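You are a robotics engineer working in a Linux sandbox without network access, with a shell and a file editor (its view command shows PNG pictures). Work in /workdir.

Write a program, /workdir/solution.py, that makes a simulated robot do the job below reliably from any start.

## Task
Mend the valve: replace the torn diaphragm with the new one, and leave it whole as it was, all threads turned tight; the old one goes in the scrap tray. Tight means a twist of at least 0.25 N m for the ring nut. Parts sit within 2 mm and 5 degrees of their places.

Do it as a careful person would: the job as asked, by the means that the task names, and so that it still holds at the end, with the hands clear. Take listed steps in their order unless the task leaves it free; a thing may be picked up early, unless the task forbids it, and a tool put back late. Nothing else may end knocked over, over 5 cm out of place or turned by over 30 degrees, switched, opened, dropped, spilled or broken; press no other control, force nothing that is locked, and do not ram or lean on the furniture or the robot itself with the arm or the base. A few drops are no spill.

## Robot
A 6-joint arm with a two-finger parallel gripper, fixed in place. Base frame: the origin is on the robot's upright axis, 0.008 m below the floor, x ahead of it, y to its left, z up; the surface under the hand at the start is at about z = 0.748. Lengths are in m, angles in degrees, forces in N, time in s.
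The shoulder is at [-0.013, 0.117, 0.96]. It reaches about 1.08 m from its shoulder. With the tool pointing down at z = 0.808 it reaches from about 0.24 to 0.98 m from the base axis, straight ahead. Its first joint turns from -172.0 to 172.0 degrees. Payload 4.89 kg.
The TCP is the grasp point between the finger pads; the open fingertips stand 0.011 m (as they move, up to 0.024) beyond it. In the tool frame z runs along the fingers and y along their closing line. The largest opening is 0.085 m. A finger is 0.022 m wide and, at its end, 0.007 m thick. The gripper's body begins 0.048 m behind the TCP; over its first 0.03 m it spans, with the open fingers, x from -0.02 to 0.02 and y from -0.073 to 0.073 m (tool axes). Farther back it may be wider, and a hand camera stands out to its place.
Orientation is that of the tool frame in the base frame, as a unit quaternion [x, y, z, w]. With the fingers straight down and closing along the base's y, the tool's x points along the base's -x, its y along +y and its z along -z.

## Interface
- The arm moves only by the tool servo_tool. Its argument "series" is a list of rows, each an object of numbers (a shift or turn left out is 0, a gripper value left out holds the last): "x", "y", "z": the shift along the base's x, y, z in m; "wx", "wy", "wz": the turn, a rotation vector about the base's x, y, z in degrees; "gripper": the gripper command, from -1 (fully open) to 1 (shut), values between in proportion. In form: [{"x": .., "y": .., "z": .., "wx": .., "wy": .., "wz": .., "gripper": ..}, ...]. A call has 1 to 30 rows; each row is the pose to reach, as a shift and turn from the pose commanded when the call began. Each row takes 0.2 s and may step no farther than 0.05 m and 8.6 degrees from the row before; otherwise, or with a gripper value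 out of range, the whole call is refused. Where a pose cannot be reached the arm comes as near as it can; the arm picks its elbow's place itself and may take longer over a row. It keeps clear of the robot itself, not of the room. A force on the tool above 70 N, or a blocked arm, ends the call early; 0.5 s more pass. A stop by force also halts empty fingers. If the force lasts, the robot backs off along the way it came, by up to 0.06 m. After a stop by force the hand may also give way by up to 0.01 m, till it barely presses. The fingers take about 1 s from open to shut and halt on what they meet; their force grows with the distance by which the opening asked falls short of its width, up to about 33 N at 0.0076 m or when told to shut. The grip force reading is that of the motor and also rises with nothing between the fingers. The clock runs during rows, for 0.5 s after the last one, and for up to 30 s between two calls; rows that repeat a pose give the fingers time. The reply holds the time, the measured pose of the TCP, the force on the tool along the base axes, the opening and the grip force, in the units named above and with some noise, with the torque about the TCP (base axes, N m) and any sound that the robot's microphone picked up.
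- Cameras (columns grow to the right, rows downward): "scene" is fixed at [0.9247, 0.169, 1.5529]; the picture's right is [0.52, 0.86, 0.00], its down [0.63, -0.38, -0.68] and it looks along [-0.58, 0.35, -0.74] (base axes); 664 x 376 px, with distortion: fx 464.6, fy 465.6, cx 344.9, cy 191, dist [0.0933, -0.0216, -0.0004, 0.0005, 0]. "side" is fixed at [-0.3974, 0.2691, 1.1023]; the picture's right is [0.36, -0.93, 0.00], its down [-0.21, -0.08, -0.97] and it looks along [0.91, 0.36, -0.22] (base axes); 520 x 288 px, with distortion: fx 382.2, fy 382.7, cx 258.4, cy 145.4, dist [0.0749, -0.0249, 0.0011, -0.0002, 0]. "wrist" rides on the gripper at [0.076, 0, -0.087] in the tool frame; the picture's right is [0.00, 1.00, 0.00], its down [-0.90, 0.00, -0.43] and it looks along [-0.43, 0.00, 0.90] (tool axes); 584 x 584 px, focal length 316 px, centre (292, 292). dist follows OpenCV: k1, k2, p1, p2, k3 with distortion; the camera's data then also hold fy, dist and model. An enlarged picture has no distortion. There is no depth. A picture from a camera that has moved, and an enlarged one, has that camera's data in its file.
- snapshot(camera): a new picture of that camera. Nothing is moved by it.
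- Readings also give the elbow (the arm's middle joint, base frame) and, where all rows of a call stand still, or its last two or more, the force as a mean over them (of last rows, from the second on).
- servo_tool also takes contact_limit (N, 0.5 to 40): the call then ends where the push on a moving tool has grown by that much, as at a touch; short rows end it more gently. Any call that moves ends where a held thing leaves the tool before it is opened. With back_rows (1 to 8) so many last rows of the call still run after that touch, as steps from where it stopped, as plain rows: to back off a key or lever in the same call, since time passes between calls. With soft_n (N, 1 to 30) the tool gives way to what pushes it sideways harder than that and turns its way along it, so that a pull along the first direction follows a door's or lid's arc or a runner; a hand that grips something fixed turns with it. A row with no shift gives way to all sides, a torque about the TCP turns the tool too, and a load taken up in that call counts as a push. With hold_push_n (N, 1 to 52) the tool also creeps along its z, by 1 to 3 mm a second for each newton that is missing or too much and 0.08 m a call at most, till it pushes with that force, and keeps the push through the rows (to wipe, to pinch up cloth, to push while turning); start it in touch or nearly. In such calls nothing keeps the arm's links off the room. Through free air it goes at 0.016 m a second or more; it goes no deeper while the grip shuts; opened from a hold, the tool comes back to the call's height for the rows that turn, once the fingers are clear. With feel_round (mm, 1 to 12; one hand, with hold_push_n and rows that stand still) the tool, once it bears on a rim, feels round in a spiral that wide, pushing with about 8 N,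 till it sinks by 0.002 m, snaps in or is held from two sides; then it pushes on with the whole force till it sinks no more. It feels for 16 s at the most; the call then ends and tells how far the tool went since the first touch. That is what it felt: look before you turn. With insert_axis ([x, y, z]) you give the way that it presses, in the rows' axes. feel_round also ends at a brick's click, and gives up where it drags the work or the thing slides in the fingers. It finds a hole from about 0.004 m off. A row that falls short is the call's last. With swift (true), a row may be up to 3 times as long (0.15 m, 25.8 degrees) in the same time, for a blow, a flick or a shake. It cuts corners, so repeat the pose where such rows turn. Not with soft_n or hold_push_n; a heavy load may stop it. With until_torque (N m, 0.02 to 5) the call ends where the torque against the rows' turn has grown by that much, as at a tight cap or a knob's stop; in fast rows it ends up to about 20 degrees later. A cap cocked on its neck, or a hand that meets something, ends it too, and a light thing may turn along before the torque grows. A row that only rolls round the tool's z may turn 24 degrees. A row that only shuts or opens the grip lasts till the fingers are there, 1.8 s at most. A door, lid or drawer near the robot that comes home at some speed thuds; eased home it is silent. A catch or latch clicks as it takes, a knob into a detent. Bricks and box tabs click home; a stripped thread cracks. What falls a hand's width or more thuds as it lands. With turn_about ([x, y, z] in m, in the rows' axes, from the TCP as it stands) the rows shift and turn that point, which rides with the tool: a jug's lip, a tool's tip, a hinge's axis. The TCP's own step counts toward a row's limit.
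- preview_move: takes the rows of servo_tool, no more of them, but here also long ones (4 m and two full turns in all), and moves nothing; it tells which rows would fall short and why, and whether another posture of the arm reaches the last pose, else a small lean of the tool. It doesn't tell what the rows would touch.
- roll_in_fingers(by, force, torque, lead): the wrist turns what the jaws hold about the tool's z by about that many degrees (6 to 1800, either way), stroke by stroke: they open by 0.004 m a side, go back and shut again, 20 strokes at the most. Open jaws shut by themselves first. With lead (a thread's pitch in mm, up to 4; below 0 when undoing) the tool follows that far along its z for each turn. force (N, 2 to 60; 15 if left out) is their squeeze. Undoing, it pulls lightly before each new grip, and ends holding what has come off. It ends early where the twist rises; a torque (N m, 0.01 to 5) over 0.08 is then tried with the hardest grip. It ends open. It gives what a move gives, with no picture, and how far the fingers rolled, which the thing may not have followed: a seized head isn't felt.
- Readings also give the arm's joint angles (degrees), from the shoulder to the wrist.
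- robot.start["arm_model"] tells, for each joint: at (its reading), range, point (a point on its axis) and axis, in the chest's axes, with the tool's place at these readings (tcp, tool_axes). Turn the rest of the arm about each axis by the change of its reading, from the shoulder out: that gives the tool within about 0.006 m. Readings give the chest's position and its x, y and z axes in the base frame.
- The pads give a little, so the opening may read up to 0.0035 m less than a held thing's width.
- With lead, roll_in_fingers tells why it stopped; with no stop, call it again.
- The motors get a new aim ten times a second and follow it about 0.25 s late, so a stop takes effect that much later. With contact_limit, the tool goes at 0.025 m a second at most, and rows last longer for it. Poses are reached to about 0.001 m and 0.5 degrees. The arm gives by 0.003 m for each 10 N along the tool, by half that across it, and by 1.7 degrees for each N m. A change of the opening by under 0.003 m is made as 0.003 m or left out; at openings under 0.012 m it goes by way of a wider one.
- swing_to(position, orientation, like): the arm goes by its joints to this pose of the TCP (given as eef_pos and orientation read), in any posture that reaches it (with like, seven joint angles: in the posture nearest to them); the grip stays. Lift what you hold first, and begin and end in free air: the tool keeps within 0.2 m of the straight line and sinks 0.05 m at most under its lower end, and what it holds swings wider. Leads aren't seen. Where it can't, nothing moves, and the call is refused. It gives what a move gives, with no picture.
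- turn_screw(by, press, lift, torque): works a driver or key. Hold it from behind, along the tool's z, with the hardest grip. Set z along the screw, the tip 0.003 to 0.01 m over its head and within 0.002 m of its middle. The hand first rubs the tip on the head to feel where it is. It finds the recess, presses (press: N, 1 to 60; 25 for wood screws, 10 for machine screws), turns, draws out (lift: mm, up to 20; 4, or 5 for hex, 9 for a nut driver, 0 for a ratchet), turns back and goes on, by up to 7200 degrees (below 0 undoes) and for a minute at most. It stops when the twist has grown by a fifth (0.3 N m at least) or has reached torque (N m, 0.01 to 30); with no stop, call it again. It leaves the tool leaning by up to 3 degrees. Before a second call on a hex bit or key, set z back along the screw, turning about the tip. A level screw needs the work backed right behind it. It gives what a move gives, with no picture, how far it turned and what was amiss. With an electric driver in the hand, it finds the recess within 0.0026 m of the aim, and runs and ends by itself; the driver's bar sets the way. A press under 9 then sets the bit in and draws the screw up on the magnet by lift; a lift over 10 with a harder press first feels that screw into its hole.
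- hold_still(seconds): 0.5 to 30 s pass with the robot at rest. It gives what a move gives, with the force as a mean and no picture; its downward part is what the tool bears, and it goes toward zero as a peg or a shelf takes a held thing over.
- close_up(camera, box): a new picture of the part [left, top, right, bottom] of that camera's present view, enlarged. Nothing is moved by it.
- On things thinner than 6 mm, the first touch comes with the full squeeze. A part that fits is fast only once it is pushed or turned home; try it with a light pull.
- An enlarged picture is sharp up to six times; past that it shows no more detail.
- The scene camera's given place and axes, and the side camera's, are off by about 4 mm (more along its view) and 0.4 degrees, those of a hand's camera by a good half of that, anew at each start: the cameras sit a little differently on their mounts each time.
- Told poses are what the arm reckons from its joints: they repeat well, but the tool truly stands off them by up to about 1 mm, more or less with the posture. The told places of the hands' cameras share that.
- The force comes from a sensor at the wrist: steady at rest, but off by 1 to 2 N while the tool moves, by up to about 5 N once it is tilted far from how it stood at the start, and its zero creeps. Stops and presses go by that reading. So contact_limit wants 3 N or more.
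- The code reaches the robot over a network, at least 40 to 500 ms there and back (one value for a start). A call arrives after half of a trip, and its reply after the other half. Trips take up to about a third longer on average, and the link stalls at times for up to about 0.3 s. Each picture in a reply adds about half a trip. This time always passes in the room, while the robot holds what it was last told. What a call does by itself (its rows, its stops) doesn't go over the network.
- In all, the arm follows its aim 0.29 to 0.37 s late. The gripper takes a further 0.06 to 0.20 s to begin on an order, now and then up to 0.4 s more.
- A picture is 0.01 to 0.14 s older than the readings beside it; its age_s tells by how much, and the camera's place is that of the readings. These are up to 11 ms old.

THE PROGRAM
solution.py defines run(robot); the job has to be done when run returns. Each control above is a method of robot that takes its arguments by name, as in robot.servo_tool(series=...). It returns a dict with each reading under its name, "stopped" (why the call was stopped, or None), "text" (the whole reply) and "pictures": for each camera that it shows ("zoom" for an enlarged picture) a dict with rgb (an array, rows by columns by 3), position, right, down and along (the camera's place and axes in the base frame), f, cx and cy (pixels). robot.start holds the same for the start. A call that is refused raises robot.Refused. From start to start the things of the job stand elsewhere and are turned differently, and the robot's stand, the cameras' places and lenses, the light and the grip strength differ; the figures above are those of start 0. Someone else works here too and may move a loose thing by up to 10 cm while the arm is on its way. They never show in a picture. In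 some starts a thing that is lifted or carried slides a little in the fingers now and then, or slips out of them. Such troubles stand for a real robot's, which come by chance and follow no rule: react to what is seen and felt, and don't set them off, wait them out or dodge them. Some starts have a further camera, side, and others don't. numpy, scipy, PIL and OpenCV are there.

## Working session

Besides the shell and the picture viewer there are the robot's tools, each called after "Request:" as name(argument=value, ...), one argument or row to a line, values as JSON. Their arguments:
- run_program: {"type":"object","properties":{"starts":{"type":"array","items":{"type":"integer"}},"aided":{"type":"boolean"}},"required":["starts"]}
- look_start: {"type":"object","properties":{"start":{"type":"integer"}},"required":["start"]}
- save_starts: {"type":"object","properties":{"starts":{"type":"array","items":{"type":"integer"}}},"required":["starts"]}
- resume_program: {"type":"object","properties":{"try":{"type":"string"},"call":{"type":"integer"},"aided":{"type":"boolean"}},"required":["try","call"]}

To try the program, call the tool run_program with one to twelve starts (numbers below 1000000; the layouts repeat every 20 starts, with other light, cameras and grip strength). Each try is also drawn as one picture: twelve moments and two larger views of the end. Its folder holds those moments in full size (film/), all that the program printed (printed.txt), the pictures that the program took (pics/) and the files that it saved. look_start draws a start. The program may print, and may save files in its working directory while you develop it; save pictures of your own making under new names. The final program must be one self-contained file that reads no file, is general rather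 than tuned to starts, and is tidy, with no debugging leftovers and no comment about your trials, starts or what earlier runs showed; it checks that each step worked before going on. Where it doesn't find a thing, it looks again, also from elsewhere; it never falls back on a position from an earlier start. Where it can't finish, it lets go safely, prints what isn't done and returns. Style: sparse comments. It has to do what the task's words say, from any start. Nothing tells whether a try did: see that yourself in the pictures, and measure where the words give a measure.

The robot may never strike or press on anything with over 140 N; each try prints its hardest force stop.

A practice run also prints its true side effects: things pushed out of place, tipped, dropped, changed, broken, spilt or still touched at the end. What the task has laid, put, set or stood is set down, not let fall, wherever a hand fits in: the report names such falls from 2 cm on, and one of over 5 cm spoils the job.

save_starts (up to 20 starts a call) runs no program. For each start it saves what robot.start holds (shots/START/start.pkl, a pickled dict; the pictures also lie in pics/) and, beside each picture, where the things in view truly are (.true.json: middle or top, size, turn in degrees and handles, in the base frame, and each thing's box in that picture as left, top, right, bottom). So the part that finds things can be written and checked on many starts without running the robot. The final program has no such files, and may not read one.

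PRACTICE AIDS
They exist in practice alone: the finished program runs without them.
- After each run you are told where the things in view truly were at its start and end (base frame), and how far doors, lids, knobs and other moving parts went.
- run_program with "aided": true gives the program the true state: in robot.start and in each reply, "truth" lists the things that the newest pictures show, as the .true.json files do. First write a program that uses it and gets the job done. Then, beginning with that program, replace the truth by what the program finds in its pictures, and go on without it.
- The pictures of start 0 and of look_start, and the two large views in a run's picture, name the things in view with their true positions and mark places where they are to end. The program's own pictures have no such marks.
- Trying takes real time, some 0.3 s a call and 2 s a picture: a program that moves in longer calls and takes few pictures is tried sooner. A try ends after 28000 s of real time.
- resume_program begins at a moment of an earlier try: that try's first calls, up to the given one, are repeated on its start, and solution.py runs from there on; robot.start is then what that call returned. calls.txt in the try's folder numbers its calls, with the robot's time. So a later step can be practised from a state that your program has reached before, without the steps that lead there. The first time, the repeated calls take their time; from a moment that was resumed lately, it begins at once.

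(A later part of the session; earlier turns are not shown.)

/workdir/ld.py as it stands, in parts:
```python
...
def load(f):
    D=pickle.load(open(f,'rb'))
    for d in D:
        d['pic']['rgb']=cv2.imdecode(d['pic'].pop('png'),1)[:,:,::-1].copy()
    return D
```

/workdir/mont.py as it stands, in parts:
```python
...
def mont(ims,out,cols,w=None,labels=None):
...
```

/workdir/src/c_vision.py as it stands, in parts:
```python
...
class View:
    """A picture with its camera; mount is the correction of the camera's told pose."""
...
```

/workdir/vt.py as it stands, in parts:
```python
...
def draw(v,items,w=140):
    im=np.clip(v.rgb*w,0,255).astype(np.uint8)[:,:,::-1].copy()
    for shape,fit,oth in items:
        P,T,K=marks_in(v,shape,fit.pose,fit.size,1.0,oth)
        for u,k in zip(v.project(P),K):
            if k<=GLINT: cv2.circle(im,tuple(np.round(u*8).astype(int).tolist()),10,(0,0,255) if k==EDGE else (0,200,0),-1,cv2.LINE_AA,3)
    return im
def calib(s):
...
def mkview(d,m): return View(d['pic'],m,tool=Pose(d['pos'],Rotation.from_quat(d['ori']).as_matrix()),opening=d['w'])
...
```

```bash
cd /workdir && cat src/c_vision.py && cat vt.py && cat sp.py && cat ld.py && nproc && free -g
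```

```text
# ---------------------------------------------------------------- seeing

Fit = namedtuple("Fit", "pose size score")
DIRECTIONS = 8


def tip_reach(opening):
    """How far the fingertips stand beyond the TCP."""
    return np.sqrt(0.057 ** 2 - (opening / 2 - 0.0063) ** 2) - 0.033


def blur(image, sigma):
    return cv2.GaussianBlur(image, (0, 0), sigma)


def ramp(x, low, high):
    return np.clip((x - low) / (high - low), 0, 1)


def sample(image, uv):
    return cv2.remap(image, uv.astype(np.float32), None, cv2.INTER_LINEAR, borderMode=cv2.BORDER_REPLICATE)


class View:
    """A picture with its camera; mount is the correction of the camera's told pose."""

    def __init__(self, picture, mount=Pose([0, 0, 0]), white=140.0, tool=None, opening=0.085):
        axes = np.array([picture[k] for k in ("right", "down", "along")]).T
        self.told = Pose(picture["position"], Rotation.from_matrix(axes).as_matrix())
        self.camera = self.told * mount
        self.f, self.centre = picture["f"], np.array([picture["cx"], picture["cy"]]) - 0.5
        self.rgb = (picture["rgb"] / white).astype(np.float32)
        self.tone = blur(np.sqrt(self.rgb + 0.03), 0.8)
        self.tool, self.opening = tool, opening
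        self.cached = None

    def project(self, X):
        v = self.camera.into(X)
        return self.centre + self.f * v[..., :2] / np.maximum(v[..., 2:], 1e-3)

    def on_level(self, uv, z):
        rays = np.insert((uv - self.centre) / self.f, 2, 1.0, axis=-1) @ self.camera.R.T
        return self.camera.p + rays * (z - self.camera.p[2]) / np.minimum(rays[..., 2:], -1e-3)

    def shows(self, X):
        """Which points are in the picture and not behind the hand."""
        uv = self.project(X)
        seen = ((uv > 3) & (uv < np.array(self.rgb.shape[1::-1]) - 4)).all(-1)
        if self.tool is None:
            return seen
        eye = self.tool.into(self.camera.p)
        ray = self.tool.into(X) - eye + 1e-9
        half, tip = self.opening / 2, tip_reach(self.opening)
        boxes = [([-0.038, -0.075, -0.1], [0.038, 0.075, -0.06]), ([-0.02, -0.075, -0.1], [0.02, 0.075, -0.047])]
        for s in (-1, 1):
            boxes.append(([-0.0115, s * (half + 0.0006), -0.05], [0.0115, s * (half + 0.009), tip + 0.0005]))
            boxes.append(([-0.008, s * (half + 0.007), -0.05], [0.008, s * (half + 0.02), tip - 0.002]))
            boxes.append(([-0.02, s * (half + 0.002), -0.07], [0.02, s * 0.075, tip - 0.038]))
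        for low, high in boxes:
            a, b = (low - eye) / ray, (high - eye) / ray
            enter, leave = np.minimum(a, b).max(-1), np.maximum(a, b).min(-1)
            seen &= ~((enter < leave) & (enter < 1) & (leave > 0))
        return seen

    def evidence(self, pixels_per_mm):
        """Coarse maps, one for each direction of edge and of glint and one for each colour."""
        if self.cached:
            return self.cached
        shrink = min(1.0, 3.0 / pixels_per_mm)
        mm = pixels_per_mm * shrink
        rgb = cv2.resize(self.rgb, None, fx=shrink, fy=shrink, interpolation=cv2.INTER_AREA)
        tone = blur(np.sqrt(rgb + 0.03), 0.7)
        gx, gy = cv2.Sobel(tone, -1, 1, 0) / 8, cv2.Sobel(tone, -1, 0, 1) / 8
        xx, yy, xy = (gx * gx).sum(2), (gy * gy).sum(2), (gx * gy).sum(2)
        slope = np.sqrt(xx + yy)
        crisp = np.maximum(slope - 0.7 * blur(slope, mm) - 0.002, 0)
        edges = crisp / (crisp + 0.012), np.arctan2(2 * xy, xx - yy) / 2
        grey = blur(tone.mean(2), 0.3 * mm)
        xx, yy, xy = (-cv2.Sobel(grey, -1, i, j) / 4 * mm * mm for i, j in ((2, 0), (0, 2), (1, 1)))
        ridge = np.maximum((xx + yy) / 2 + np.hypot((xx - yy) / 2, xy), 0)
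        glints = ridge ** 2 / (ridge ** 2 + 0.2 ** 2), np.arctan2(2 * xy, xx - yy) / 2
        maps = []
        for (strength, across), spread in ((edges, 5), (glints, 3)):
            kernel = cv2.getStructuringElement(cv2.MORPH_ELLIPSE, (spread, spread))
            for k in range(DIRECTIONS):
                aligned = strength * np.cos(across - k * np.pi / DIRECTIONS) ** 12
                maps.append(blur(cv2.dilate(aligned, kernel), 0.3 * spread))
        r, g, b = np.moveaxis(blur(rgb, 0.7) + 0.02, 2, 0)
        top = np.maximum(np.maximum(r, g), b)
        plain = ramp(1 - np.minimum(np.minimum(r, g), b) / top, 0.5, 0.3)
        busy = ramp(blur(ridge, 1.2 * mm), 0.04, 0.12)
        maps += [ramp((b - r) / (b + r), 0.15, 0.3), ramp((g - np.maximum(r, b)) / g, 0.05, 0.18),
                 ramp(top, 0.85, 0.6) * plain, ramp(top, 0.2, 0.45) * plain, ramp((r - b) / (r + b), 0.08, 0.18),
                 busy, 1 - busy]
        self.cached = np.stack(maps), shrink
        return self.cached


def marks_in(view, shape, pose, size, step, others=()):
    """A shape's marks that this view shows, in the base frame."""
    points, along, kinds = shape.marks(pose.into(view.camera.p) / size, step)
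    points, along = pose.out(points * size), along @ pose.R.T
    seen = view.shows(points)
    for other, at in others:
        seen &= ~other.hides(at.into(points) / size, at.into(view.camera.p) / size)
    return points[seen], along[seen], kinds[seen]


def normals_in(view, points, along):
    uv = view.project(points)
    return uv, unit(view.project(points + along * 1e-4) - uv)[:, ::-1] * [1, -1]


def scan(view, shape, size, poses, shifts, others=(), keep=6):
    """Tries each pose with each shift, and returns those that match the view best."""
    middle = UP * shape.height * size / 2
    maps, shrink = view.evidence(view.f * size / norm(poses[0].out(middle) - view.camera.p))
    _, rows, columns = maps.shape
    steps = (shifts @ view.camera.R).astype(np.float32)
    cx, cy = ((view.centre + 0.5) * shrink).tolist()
    found = []
    for pose in poses:
        points, along, kinds = marks_in(view, shape, pose, size, 3.0, others)
        lines = kinds <= GLINT
        if lines.sum() < 15 or lines.all():
            continue
        normal = normals_in(view, points, along)[1]
        direction = np.round(np.arctan2(normal[:, 1], normal[:, 0]) / np.pi * DIRECTIONS).astype(int) % DIRECTIONS
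        layer = np.where(lines, kinds * DIRECTIONS + direction, 2 * DIRECTIONS + kinds - BLUE)
        v = view.camera.into(points).astype(np.float32)
        zoom = float(view.f * shrink) / (v[:, 2] + steps[:, 2:])
        column = np.clip((v[:, 0] + steps[:, :1]) * zoom + cx, 0, columns - 1).astype(np.int32)
        row = np.clip((v[:, 1] + steps[:, 1:2]) * zoom + cy, 0, rows - 1).astype(np.int32)
        weights = np.where(lines, 0.75 / lines.sum(), 0.25 / (~lines).sum()).astype(np.float32)
        scores = maps.take((layer * rows + row) * columns + column) @ weights
        found.append((scores.max(), pose + shifts[scores.argmax()]))
    return [pose for _, pose in sorted(found, key=lambda item: -item[0])[:keep]]


def match_lines(view, uv, normal, kinds, mm, reach):
    """For each mark, the way along its normal to the likeliest edge or glint, and its strength."""
    half = int(2.5 * reach + 0.8 * mm) + 3
    t = np.arange(-half, half + 1.0)
    across = uv[:, None] + normal[:, None] * t[:, None]
    aside = normal[:, None, ::-1] * [1.5, -1.5]
    left, middle, right = (sample(view.tone, across + aside * k) for k in (-1, 0, 1))
    tone = (left + middle + right) / 3
    edge = np.maximum(norm(np.gradient(tone, axis=1)) - norm(right - left) / 2, 0)
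    grey, gap = cv2.GaussianBlur(tone.mean(2), (0, 1), 0.25 * mm), int(0.8 * mm) + 1
    glint = np.maximum(grey - (np.roll(grey, gap, 1) + np.roll(grey, -gap, 1)) / 2, 0) / 6
    response = np.where((kinds == GLINT)[:, None], glint, edge)
    before, here, after = response[:, :-2], response[:, 1:-1], response[:, 2:]
    strength = here / (here + 0.008) * ((here >= before) & (here > after))
    best = (strength * here ** 0.25 * np.exp(-0.5 * (t[1:-1] / reach) ** 2)).argmax(1)
    before, here, after, strength = (a[np.arange(len(uv)), best] for a in (before, here, after, strength))
    return t[best + 1] + 0.5 * (before - after) / np.minimum(before + after - 2 * here, -1e-6), strength


def refine(views, shape, pose, size, others=(), sized=False, mounted=False, gripped=False, upright=False,
           reaches=(1.2, 0.8, 0.6, 0.4, 0.3, 0.2, 0.2)):
    """Pulls a shape onto its edges in the views.

    sized and mounted also free its size and the camera's mount; gripped keeps its axis midway
    between the pads, and upright keeps it vertical.
    """
    slack = np.array([5.0] * 3 + [0.1] * 3 + [0.03 if sized else 1e-7]
                     + ([3.0] * 3 + [0.0005] * 3 if mounted else [1e-7] * 6))
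    for reach in reaches:
        rows, wanted, weights, scores = [], [], [], []
        middle = pose.out(UP * shape.height * size / 2)
        for view in views:
            points, along, kinds = marks_in(view, shape, pose, size, 1.0, others)
            lines = kinds <= GLINT
            if lines.sum() < 30 or lines.all():
                return Fit(pose, size, 0.0)
            mm = view.f * size / norm(middle - view.camera.p)
            maps, shrink = view.evidence(mm)
            column, row = ((view.project(points[~lines]) + 0.5) * shrink).astype(int).T
            colours = maps[2 * DIRECTIONS + kinds[~lines] - BLUE, row, column].mean()
            points = points[lines]
            uv, normal = normals_in(view, points, along[lines])
            offset, strength = match_lines(view, uv, normal, kinds[lines], mm, max(reach * mm, 1.0))
            v = view.camera.into(points) * 1000
            slope = np.c_[normal, -(normal * v[:, :2]).sum(1) / v[:, 2]] * view.f / v[:, 2:] / mm
            push, arm = slope @ view.camera.R.T, (points - middle) * 1000
            rows.append(np.c_[push, np.cross(arm, push), (arm * push).sum(1), -slope, -np.cross(v, slope)])
            wanted.append(offset / mm)
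            weights.append(strength)
            scores.append((strength * np.exp(-0.5 * (offset / max(0.25 * mm, 1.0)) ** 2)).mean() * (0.5 + 0.5 * colours))
        rows, wanted, weights = (np.concatenate(a) for a in (rows, wanted, weights))
        ties = np.zeros((2, 14))
        if gripped:
            tool = views[0].tool
            y = tool.R[:, 1]
            ties[0, :3], ties[0, 13] = y * 3, 3000 * y @ (tool.p - middle)
            ties[1, 3:6], ties[1, 13] = np.cross(pose.z, y) * 100, -100 * pose.z @ y
        elif upright:
            ties[[0, 1], [3, 4]], ties[:, 13] = 3000, 3000 * np.cross(pose.z, UP)[:2]
        x = np.zeros(13)
        for _ in range(4):
            w = 10 * weights / (1 + ((wanted - rows @ x) / (0.6 * reach)) ** 2) ** 2
            x = np.linalg.solve(rows.T @ (rows * w[:, None]) + ties[:, :13].T @ ties[:, :13] + np.diag(slack ** -2),
                                rows.T @ (w * wanted) + ties[:, :13].T @ ties[:, 13])
        size *= 1 + x[6]
        R = turn(np.degrees(x[3:6])) @ pose.R
        pose = Pose(middle + x[:3] / 1000 - R[:, 2] * shape.height * size / 2, R)
        for view in views if mounted else ():
            view.camera = view.camera * Pose(x[7:10] / 1000, turn(np.degrees(x[10:])))
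    return Fit(pose, size, float(np.mean(scores) + min(scores)) / 2)


def best_fit(views, shape, size, poses, shifts, others=(), keep=6, **freedom):
    fits = [refine(views, shape, pose, size, others, **freedom)
            for pose in scan(views[-1], shape, size, poses, shifts, others, keep)]
    return max(fits, key=lambda fit: fit.score, default=Fit(poses[0], size, 0.0))


import time
from ld import *; from mont import mont
for f in ('a_head','b_shapes','c_vision'): exec(open(f'src/{f}.py').read())
np.set_printoptions(precision=2,suppress=True,linewidth=200)
X,Y=np.eye(3)[:2]
def draw(v,items,w=140):
    im=np.clip(v.rgb*w,0,255).astype(np.uint8)[:,:,::-1].copy()
    for shape,fit,oth in items:
        P,T,K=marks_in(v,shape,fit.pose,fit.size,1.0,oth)
        for u,k in zip(v.project(P),K):
            if k<=GLINT: cv2.circle(im,tuple(np.round(u*8).astype(int).tolist()),10,(0,0,255) if k==EDGE else (0,200,0),-1,cv2.LINE_AA,3)
    return im
def calib(s):
    D=load(f'data/a{s}.pkl'); V=[View(d['pic'],tool=Pose(d['pos'],Rotation.from_quat(d['ori']).as_matrix())) for d in D if d['tag']=='cal']
    b=D[5]['truth']['valve bonnet']; p=Pose([*b['centre'][:2],b['foot_top_z'][0]]); size=D[5]['truth']['sprinkler valve body']['size'][0]/.159/1000
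    fits=[best_fit([v],BONNET,size,[p],grid(X,Y,.012,.012,.001),[(NUT,p+UP*-2.2*size)],upright=True) for v in V]
    A=np.concatenate([np.c_[np.eye(3),-v.camera.R] for v in V]); x=np.linalg.lstsq(A,np.concatenate([f.pose.p for f in fits]),rcond=None)[0]
    for v in V: v.camera=v.told*Pose(x[3:])
    p=Pose(x[:3])
    f=refine(V,BONNET,p,size,[(NUT,p+UP*-2.2*size)],sized=True,mounted=True)
    f=refine(V,BONNET,f.pose,f.size,[(NUT,f.pose+UP*-2.2*size)],sized=True,mounted=True)
    return D,V,f,V[0].told.inv()*V[0].camera,[q.score for q in fits],size,b
if __name__=='__main__':
    ims=[]
    for s in SA:
        t=time.time(); D,V,f,m,sc,size,b=calib(s)
        n=best_fit(V,NUT,f.size,[Pose(f.pose.p-UP*2.2*size,turn(UP*a)) for a in range(0,23,4)],grid(X,Y,0,0,1),[(BONNET,f.pose)])
        print(s,np.array(sc),'%.2f'%f.score,(f.pose.p-[*b['centre'][:2],b['foot_top_z'][0]])*1000,'tilt %.2f'%angle(f.pose.z,UP),'%.4f'%(f.size/size),m.p*1000,turn_vector(m.R),'nut %.2f'%n.score,(n.pose.p-f.pose.p)/f.size,'%.1f'%(time.time()-t))
        if s in(0,9,14): ims+=[draw(V[i],[(BONNET,f,[(NUT,n.pose)]),(NUT,n,[(BONNET,f.pose)])]) for i in (3,5)]
    mont(ims,'tmp/m.png',3)
def mkview(d,m): return View(d['pic'],m,tool=Pose(d['pos'],Rotation.from_quat(d['ori']).as_matrix()),opening=d['w'])
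def axes(tilts,step):
    return [turn(heading(a)*t) for t in tilts for a in np.linspace(0,360,max(1,int(round(360*np.sin(np.radians(t))/step))),endpoint=False)]
def about(shape,size,c,Rs,spins=None):
    return [Pose(c-R[:,2]*shape.height*size/2,R@turn(UP*a)) for R in Rs for a in (spins or shape.spins)]
from vt import *
import json
D,V,f,m,sc,size,b=calib(0); print(sc,f.score,f.size,m.p,turn_vector(m.R))
B=[mkview(d,m) for d in load('data/b0.pkl')]; O=f.pose
def ld(n):
    p=json.load(open(n+'.json')); p['rgb']=cv2.imread(n+'.png')[:,:,::-1]; return View(p,m)
W=B[16:20]+[ld('keep/r5/057_zoom'),ld('keep/r5/060_zoom')]
ims=[]
for v,o in [(v,O.p) for v in W]+[(B[22],O.p+[-.0004,-.0003,.0395])]:
    a=np.radians(np.arange(-180,540,.8)); h=np.arange(24,-3,-.1)
    P=np.stack(np.broadcast_arrays(8.4*np.cos(a)[None],8.4*np.sin(a)[None],h[:,None]),-1)*f.size+o
    im=np.clip(sample(v.rgb,v.project(P))*140,0,255).astype(np.uint8)[:,:,::-1].copy()
    for y in range(0,24,2): cv2.line(im,(0,240-10*y),(12,240-10*y),(0,0,255)); cv2.putText(im,str(y),(14,244-10*y),0,.35,(0,255,255)); cv2.line(im,(445,240-10*y),(455,240-10*y),(0,0,255))
    ims.append(im)
L=load('data/b0.pkl')[39]['pic']['rgb'][430:530,430:520,::-1]
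z=np.zeros_like(ims[0]); z[:,:243]=cv2.resize(L,(243,270),interpolation=2); z[:,250:520]=cv2.resize(load('data/b0.pkl')[23]['pic']['rgb'][80:210,170:300,::-1],(270,270),interpolation=2); ims.append(z)
mont(ims,'tmp/m.png',2)
import pickle,cv2,numpy as np
SA=[0,2,3,6,7,9,11,12,13,14,15,17]
def load(f):
    D=pickle.load(open(f,'rb'))
    for d in D:
        d['pic']['rgb']=cv2.imdecode(d['pic'].pop('png'),1)[:,:,::-1].copy()
    return D
2
               total        used        free      shared  buff/cache   available
Mem:               3           0           3           0           0           3
Swap:              0           0           0
```

```bash
cd /workdir && cat exlib.py && cat ex1.py && ls runs data keep keep/* | head -150
```

```text
import numpy as np, cv2, pickle
from scipy.spatial.transform import Rotation as Rot
np.set_printoptions(precision=4, suppress=True, linewidth=200)
DOWN = Rot.from_quat([0,1,0,0])
def down(yaw): return Rot.from_euler('z',yaw,degrees=True)*DOWN
def gcmd(w): return float(np.clip(1-2*w/0.085,-1,1))
class A:
    def __init__(s,robot):
        s.r=robot; s.last=robot.start; s.T={}; s.note(robot.start)
    def note(s,r):
        if 'eef_pos' in r: s.last=r
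        for t in r.get('truth') or []:
            if 'centre' in t: s.T[t['name']]=t
        return r
    @property
    def p(s): return np.array(s.last['eef_pos'])
    @property
    def R(s): return Rot.from_quat(s.last['orientation'])
    def show(s,tag,full=False):
        r=s.last
        if full: print(tag, ' | '.join(l for l in r['text'].split('\n') if not l.startswith(('chest','elbow'))), list(r['pictures']))
        else: print(tag,r['time'],r['eef_pos'],'F',r['contact_force'],'T',r['ft_torque'],'w',r['grip_width'],r['gripper_force'],r['stopped'],r.get('sound',''))
    def go(s,p=None,R=None,w=None,step=0.04,hold=0,**kw):
        d=np.zeros(3) if p is None else np.array(p)-s.p
        rv=np.zeros(3) if R is None else (R*s.R.inv()).as_rotvec(degrees=True)
        n=int(max(1,np.ceil(np.linalg.norm(d)/step),np.ceil(np.linalg.norm(rv)/8)))
        n=min(n,30-hold)
        rows=[]
        for i in list(range(1,n+1))+[n]*hold:
            row=dict(zip(('x','y','z','wx','wy','wz'),map(float,np.r_[d,rv]*i/n)))
            if w is not None: row['gripper']=gcmd(w)
            rows.append(row)
        return s.note(s.r.servo_tool(series=rows,**kw))
    def grip(s,w):
        return s.note(s.r.servo_tool(series=[{'gripper':gcmd(w)},{},{}]))
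    def snap(s,c='wrist'):
        r=s.note(s.r.snapshot(camera=c)); return r
    def zoom(s,P,rad,c='wrist',cam=None):
        if c=='wrist':
            st=s.r.start; k=s.k0
            Rr=s.R*s.R0.inv()
            pos=s.p+Rr.apply(np.array(k['position'])-s.p0); ax=[Rr.apply(np.array(k[a])) for a in('right','down','along')]
        else:
            k=s.cams[c]; pos=np.array(k['position']); ax=[np.array(k[a]) for a in('right','down','along')]
        v=np.array(ax)@(np.array(P)-pos)
        u=k['cx']+k['f']*v[0]/v[2]; vv=k['cy']+k['f']*v[1]/v[2]; h=k['f']*rad/v[2]
        H,W=k['rgb'].shape[:2]
        return s.note(s.r.close_up(camera=c,box=[int(max(0,u-h)),int(max(0,vv-h)),int(min(W,u+h)),int(min(H,vv+h))]))
    def initcams(s):
        s.cams=dict(s.r.start.get('pictures') or {})
        for c in('wrist','scene','side'):
            if c not in s.cams:
                try: s.cams[c]=s.snap(c)['pictures'][c]
                except s.r.Refused: pass
        s.k0=s.cams['wrist']; s.p0=s.p; s.R0=s.R
    D=[]
    def keep(s,tag,r):
        for k,p in r['pictures'].items():
            p=dict(p); p['png']=cv2.imencode('.png',p.pop('rgb')[:,:,::-1])[1]
            s.D.append(dict(tag=tag,pic=p,pos=s.last['eef_pos'],ori=s.last['orientation'],w=s.last['grip_width'],j=s.last['joint angles'],truth=dict(s.T)))
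        pickle.dump(s.D,open('data.pkl','wb'))
    def full(s,tag): s.keep(tag,s.note(s.r.close_up(camera='wrist',box=[0,0,584,584])))
_log=open('log.txt','a')
def print(*a):
    _log.write(' '.join(map(str,a))+'\n'); _log.flush()
def run(robot):
    a=A(robot); a.note(robot.hold_still(seconds=0.5)); a.initcams()
    c=np.array([0.428,0.557,0.826])
    a.go([c[0],c[1],0.90],down(120)); a.go([c[0],c[1],0.88],down(45),w=0.05,hold=2)
    # positioning scatter
    for name,d,n in [('z',[0,0,-0.002],6),('still',[0,0,0],3),('x',[0.0002,0,0],10),('x',[-0.0002,0,0],10),('X',[0.001,0,0],5),('X',[-0.001,0,0],5),('z',[0,0,0.002],6)]:
        for i in range(n):
            a.note(robot.servo_tool(series=[dict(zip('xyz',d))]*2)); print(name,d,a.last['eef_pos'],a.last['orientation'])
    def views(tag,P,rad):
        for yaw,tilt,d in [(120,0,0.06),(45,30,0.06),(-30,0,0.05),(45,0,0.04)]:
            R=down(yaw)*Rot.from_euler('y',-tilt,degrees=True)
            a.go(P-R.apply([0,0,d]),R,hold=2,w=0.085); a.keep(tag,a.zoom(P-[0,0,0.012],rad))
    def hand(tag,rad):
        a.go(hold=1); a.keep(tag,a.zoom(a.p+a.R.apply([0,0,0.02]),rad)); a.keep(tag+'_side',a.zoom(a.p+a.R.apply([0,0,0.02]),0.04,'side'))
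    views('spring_in',c+[0,0,0.01],0.032)
    a.go([c[0],c[1],0.8495],down(45),w=0.035); a.go(hold=2); a.grip(0); a.show('spring',1); hand('spring_grip',0.025)
    a.go(a.p+[0,0,0.04],contact_limit=8); a.show('lift',1); hand('spring_hand',0.025)
    a.go([0.43,0.42,a.p[2]]); hand('spring_hand',0.025); a.go([0.43,0.42,0.795]); a.go([0.43,0.42,0.775],contact_limit=3); a.show('set',1); hand('spring_set',0.025)
    a.grip(0.035); a.go(a.p+[0,0,0.05]); views('spring_table',np.array([0.43,0.42,0.769]),0.025)
    a.go(a.p+[0,0,0.08]); a.go(c+[0,0,0.06])
    views('old_in',c+[0,0,0.01],0.032)
    a.go([c[0],c[1],0.8495],down(45),w=0.03); a.go(hold=2); a.grip(0); a.show('old',1); hand('old_grip',0.028)
    a.go(a.p+[0,0,0.04],contact_limit=15); a.show('lift',1); hand('old_hand',0.028)
    a.go([0.229,0.57,a.p[2]]); a.go([0.229,0.57,0.815]); a.go([0.229,0.57,0.79],contact_limit=3); a.show('set',1)
    a.grip(0.03); a.go(a.p+[0,0,0.1]); a.keep('old_tray',a.zoom([0.229,0.57,0.77],0.07))
    a.go(c+[0,0,0.06]); views('empty',c,0.035)
    a.go(c+[0,0,0.06]); a.go([0.572,0.629,0.9]); a.go([0.649,0.628,0.9]); views('bonnet_table',np.array([0.649,0.628,0.818]),0.055)
    a.go([0.572,0.629,0.86],hold=2); a.keep('nut_table',a.zoom([0.572,0.629,0.77],0.04))
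    a.go([0.572,0.629,0.86],down(-30),hold=2); a.keep('nut_table',a.zoom([0.572,0.629,0.77],0.04))
    a.go([0.572,0.629,0.86],down(120),hold=2); a.keep('nut_table',a.zoom([0.572,0.629,0.77],0.04))
    a.go([0.33,0.6,0.93],down(-90)*Rot.from_euler('y',50,degrees=True)) if 0 else None
    a.go([0.31,0.68,0.96],down(83)*Rot.from_euler('y',-35,degrees=True),hold=2); a.full('leaflet')
    for b in ([60,60,300,300],[290,60,530,300],[60,200,300,440]):
        a.keep('leaflet',robot.close_up(camera='wrist',box=b))
data:
a0.pkl
a11.pkl
a12.pkl
a13.pkl
a14.pkl
a15.pkl
a17.pkl
a2.pkl
a3.pkl
a6.pkl
a7.pkl
a9.pkl
b0.pkl

keep:
r4
r5

keep/r4:
000_scene.json
000_scene.png
000_side.json
000_side.png
000_wrist.json
000_wrist.png
002_wrist.json
002_wrist.png
003_zoom.json
003_zoom.png
006_wrist.json
006_wrist.png
008_wrist.json
008_wrist.png
011_zoom.json
011_zoom.png
014_zoom.json
014_zoom.png
017_zoom.json
017_zoom.png

keep/r5:
019_wrist.json
019_wrist.png
020_scene.json
020_scene.png
021_side.json
021_side.png
024_zoom.json
024_zoom.png
026_wrist.json
026_wrist.png
027_zoom.json
027_zoom.png
036_wrist.json
036_wrist.png
037_zoom.json
037_zoom.png
039_wrist.json
039_wrist.png
040_zoom.json
040_zoom.png
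045_wrist.json
045_wrist.png
046_zoom.json
046_zoom.png
054_zoom.json
054_zoom.png
056_wrist.json
056_wrist.png
057_zoom.json
057_zoom.png
058_zoom.json
058_zoom.png
060_zoom.json
060_zoom.png

runs:
002_start0
003_start0
004_start0
005_start0
006_start0
006_start11
006_start12
006_start13
006_start14
006_start15
006_start17
006_start2
006_start3
006_start6
006_start7
006_start9
007_start0
```

```bash
cd /workdir && python sp.py && cat mont.py ba.py
```

```text
[0.8394040296733803, 0.7574443221131926, 0.8304658163007558, 0.779679874489414, 0.8117559508109481, 0.8439778484163492, 0.839832641500352] 0.7558190886267755 0.0009966443052606983 [-0.  0.  0.] [ 0.06  0.03 -0.19]
import sys,cv2,numpy as np
def mont(ims,out,cols,w=None,labels=None):
    ims=[cv2.imread(i) if isinstance(i,str) else i for i in ims]
    w=w or max(i.shape[1] for i in ims)
    ims=[cv2.resize(i,(w,int(round(i.shape[0]*w/i.shape[1]))),interpolation=cv2.INTER_AREA if w<i.shape[1] else cv2.INTER_CUBIC) for i in ims]
    h=max(i.shape[0] for i in ims)
    rows=(len(ims)+cols-1)//cols
    M=np.zeros((rows*h,cols*w,3),np.uint8)
    for k,i in enumerate(ims):
        r,c=divmod(k,cols)
        M[r*h:r*h+i.shape[0],c*w:c*w+w]=i
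        if labels: cv2.putText(M,str(labels[k]),(c*w+3,r*h+14),cv2.FONT_HERSHEY_SIMPLEX,0.45,(0,255,255),1)
    cv2.imwrite(out,M)
if __name__=='__main__':
    fs=sys.argv[4:]
    mont(fs,sys.argv[1],int(sys.argv[2]),int(sys.argv[3]),['/'.join(f.split('/')[1:2]+f.split('/')[-1:]) for f in fs])
from vt import *
idx={}; blocks=[]
def var(k,n,sig):
    if k not in idx: idx[k]=(sum(len(v[1]) for v in idx.values()),np.broadcast_to(sig,n))
    return idx[k][0]+np.arange(n)
prior={}
def add(s,name,inst,shape,fit,V,oth,m):
    for v in V:
        P,T,K=marks_in(v,shape,fit.pose,fit.size,1.0,oth); l=K==EDGE; P,T,K=P[l],T[l],K[l]
        mid=fit.pose.p; mm=v.f*fit.size/norm(mid-v.camera.p)
        uv,nr=normals_in(v,P,T); off,st=match_lines(v,uv,nr,K,mm,0.25*mm)
        c=v.camera.into(P)*1000; sl=np.c_[nr,-(nr*c[:,:2]).sum(1)/c[:,2]]*v.f/c[:,2:]/mm
        push=sl@v.camera.R.T; arm=(P-mid)*1000; L=fit.pose.into(P)/fit.size; r=np.hypot(L[:,0],L[:,1])
        rad=(np.c_[L[:,:2]/r[:,None],0*r])@fit.pose.R.T
        keys=[(name,'limb',round(a,2)) if abs(t@fit.pose.z)>.9 else (name,round(h,2),round(a,2) if a<26 else 27) for a,h,t in zip(r,L[:,2],T)]
        uk=sorted(set(keys),key=str); G=np.zeros((len(P),2*len(uk)))
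        for i,k in enumerate(keys): j=uk.index(k); G[i,2*j]=push[i]@rad[i]*fit.size*1000; G[i,2*j+1]=push[i]@fit.pose.z*fit.size*1000
        cm=np.c_[-sl,-np.cross(c,sl)]
        J=np.c_[push,np.cross(arm,push),(arm*push).sum(1),cm,cm,G]
        mi=var((s,'mount'),6,[3,3,3,.003,.003,.003]); prior[tuple(mi)]=-np.r_[m.p*1000,np.radians(turn_vector(m.R))]
        ii=np.r_[var((s,name,inst),6,[9,9,9,.1,.1,.1]),var((s,'size'),1,.003),mi,var((s,'v',tuple(v.told.p),v.f),6,[.08]*3+[.0005]*3),np.concatenate([var(k,2,.5) for k in uk])]
        blocks.append((ii,J,off/mm,st))
ims=[]
for s in SA:
    D,V,f,m,sc,size,b=calib(s)
    n=best_fit(V,NUT,f.size,[Pose(f.pose.p-UP*2.2*size,turn(UP*a)) for a in range(0,23,4)],grid(X,Y,0,0,1),[(BONNET,f.pose)])
    add(s,'bonnet',0,BONNET,f,V,[(NUT,n.pose)],m); add(s,'nut',0,NUT,n,V,[(BONNET,f.pose)],m)
    W=[mkview(d,m) for d in D if d['tag']=='dia']; t=D[13]['truth']['diaphragm']; c=np.array(t['centre'])
    t0=time.time(); g=best_fit(W,NEW_DIAPHRAGM,f.size,about(NEW_DIAPHRAGM,f.size,c,axes(range(0,130,12),12)),grid(X,Y,.02,.02,.0015))
    print(s,'dia %.2f'%g.score,(g.pose.out(UP*13*g.size)-c)*1000,'tilt %.1f'%angle(g.pose.z,UP),t['tilt'],'%.1fs'%(time.time()-t0))
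    add(s,'dia',0,NEW_DIAPHRAGM,g,W,[],m)
    if s in (0,2): ims.append(draw(W[1],[(NEW_DIAPHRAGM,g,[])]))
    if s==0:
        B=[mkview(d,m) for d in load('data/b0.pkl')]; O=f.pose; z=f.size
        def go(name,shape,V,p,oth=[],Rs=[np.eye(3)],**k):
            g=best_fit(V,shape,z,about(shape,z,np.array(p),Rs),grid(X,Y,.01,.01,.001),oth,**k); print(name,'%.2f'%g.score,(g.pose.p-O.p)/z,'%.1f'%angle(g.pose.z,UP),bearing(g.pose.R[:,0]))
            if name!='spring': add(s,name,len(blocks),shape,g,V,oth,m)
            ims.append(draw(V[min(1,len(V)-1)],[(shape,g,oth)])); return g
        go('bonnet',BONNET,B[0:4],O.p+UP*.030,[(NECK,O)]); go('bonnet',BONNET,B[12:16],[.431,.42,.778])
        d=go('old',TORN_DIAPHRAGM,B[25:29],O.p+UP*.009,[(NECK,O)]); go('neck',NECK,B[25:29],O.p+UP*.003,[(TORN_DIAPHRAGM,d.pose)])
        go('nut',NUT,B[33:36],[.572,.629,.767])
        go('spring',SPRING,B[16:20],O.p+UP*.010,[(NECK,O),(TORN_DIAPHRAGM,d.pose)])
        go('spring',SPRING,B[22:23],O.p+UP*.050,gripped=True); go('spring',SPRING,B[24:25],[.229,.57,.772])
N=sum(len(v[1]) for v in idx.values()); sig=np.concatenate([v[1] for v in idx.values()]); x=np.zeros(N); x0=np.zeros(N)
for k,v in prior.items(): x0[list(k)]=v
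for it in range(12):
    H=np.diag(sig**-2.); g=x0/sig**2; R=[]
    for ii,J,y,st in blocks:
        r=y-J@x[ii]; R.append(r); w=20*st/(1+(r/.12)**2)**2
        H[np.ix_(ii,ii)]+=J.T@(J*w[:,None]); g[ii]+=J.T@(w*y)
    x=np.linalg.solve(H,g)
print('median res',np.median(np.abs(np.concatenate(R))))
for nm in ('bonnet','nut','dia','old','neck'):
    print(nm,' '.join('[%s,%s]->(%.2f,%s)'%(k[2],k[1],k[2]+x[v[0]],'' if k[1]=='limb' else '%.2f'%(k[1]+x[v[0]+1])) for k,v in sorted(idx.items(),key=lambda kv:str(kv[0])) if k[0]==nm))
for s in SA:
    i=idx[(s,'mount')][0]; J=np.array([x[v[0]:v[0]+6] for k,v in idx.items() if k[:2]==(s,'v')])
    print(s,(x-x0)[i:i+6]*[1,1,1,57.3,57.3,57.3],'%.4f'%x[idx[(s,'size')][0]],J.std(0)*[1,1,1,57.3,57.3,57.3])
mont(ims,'tmp/m.png',4,480)
```

View /workdir/start0/pics/000_scene.png

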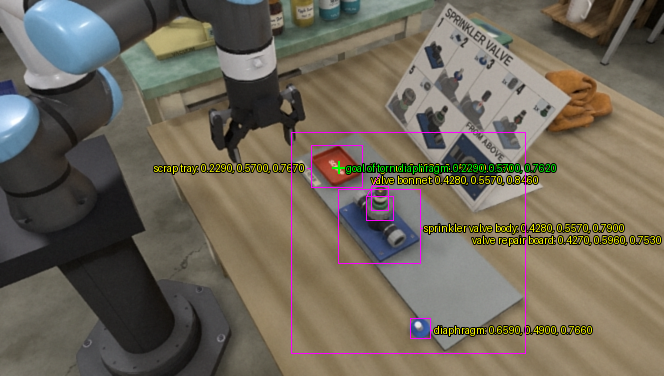

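View /workdir/tmp/m.png

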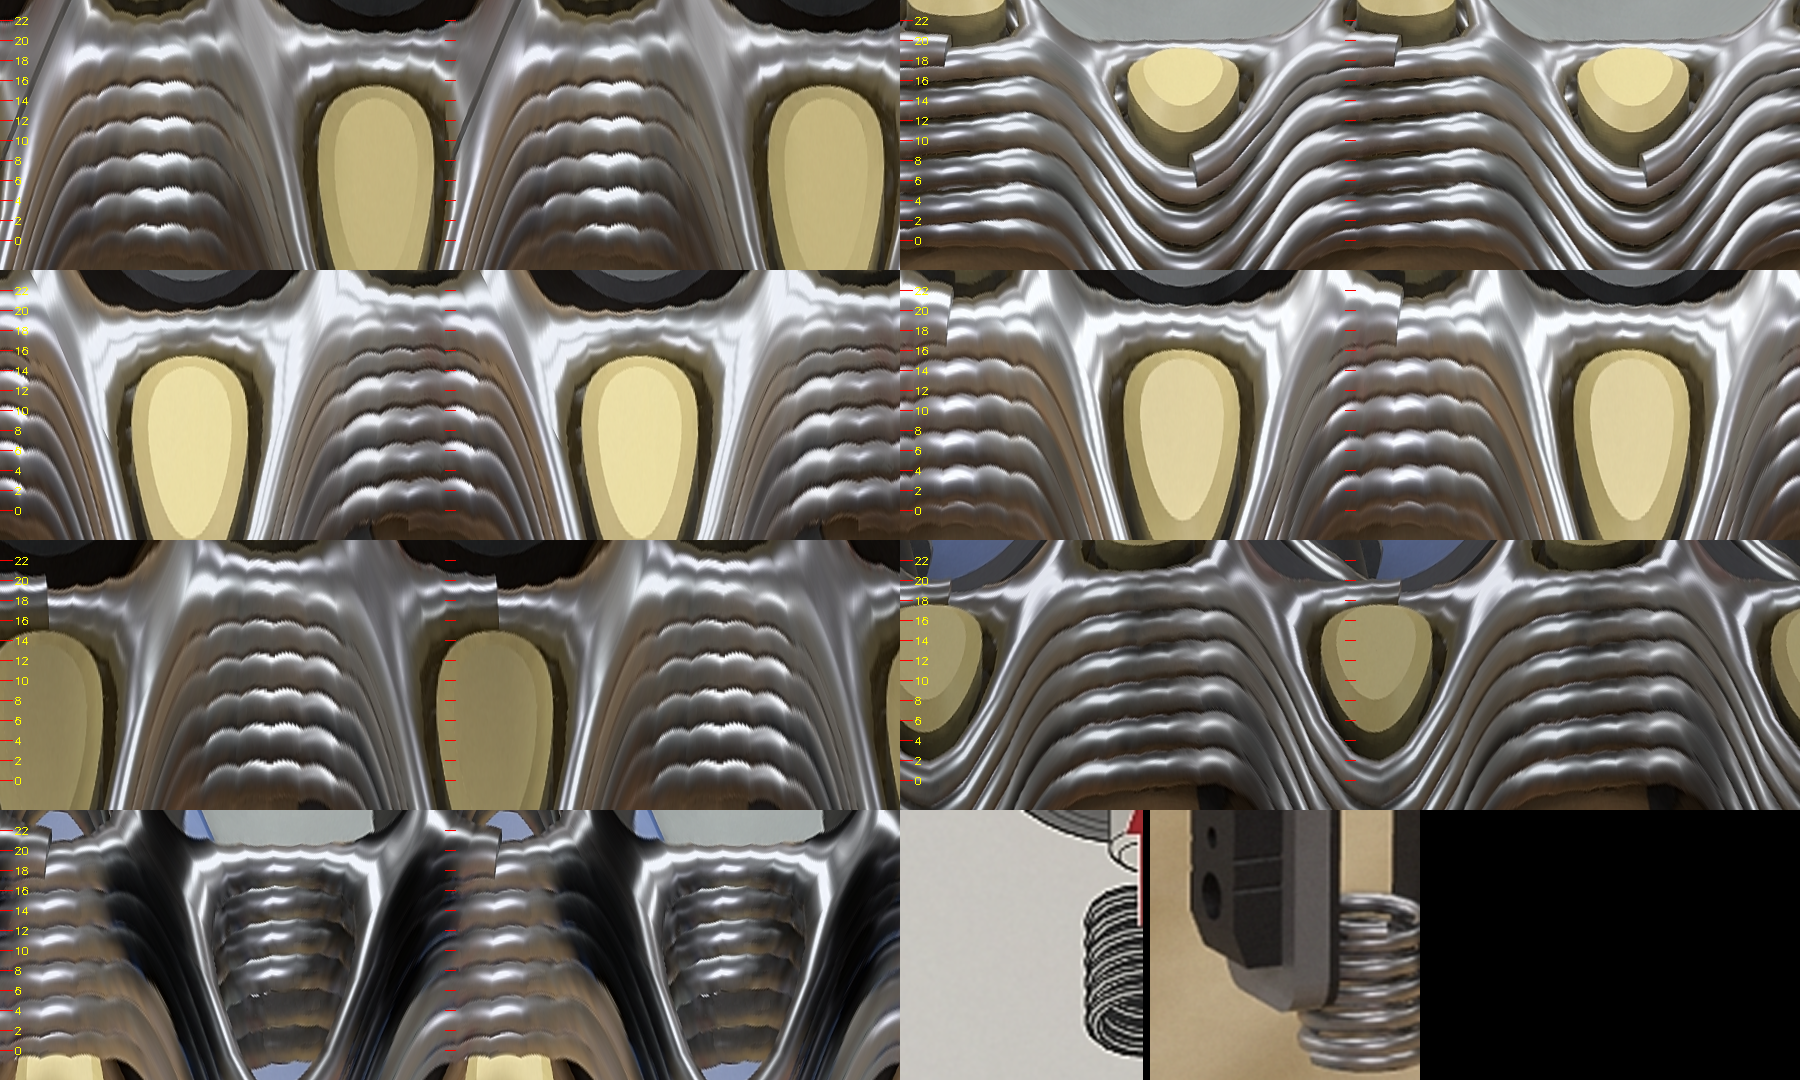

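```bash
cd /workdir && cat > sp2.py <<'E'
from vt import *
import json
D,V,f,m,sc,size,b=calib(0)
B=[mkview(d,m) for d in load('data/b0.pkl')]; O=f.pose
def ld(n):
    p=json.load(open(n+'.json')); p['rgb']=cv2.imread(n+'.png')[:,:,::-1]; return View(p,m)
W=B[16:20]+[ld('keep/r5/057_zoom'),ld('keep/r5/060_zoom')]
if __name__=='__main__':
    mont([draw(v,[]) for v in [W[1],W[3],W[5],B[20],B[22],B[24]]],'tmp/m.png',3,600)
E
python sp2.py
```

```text
(no output)
```

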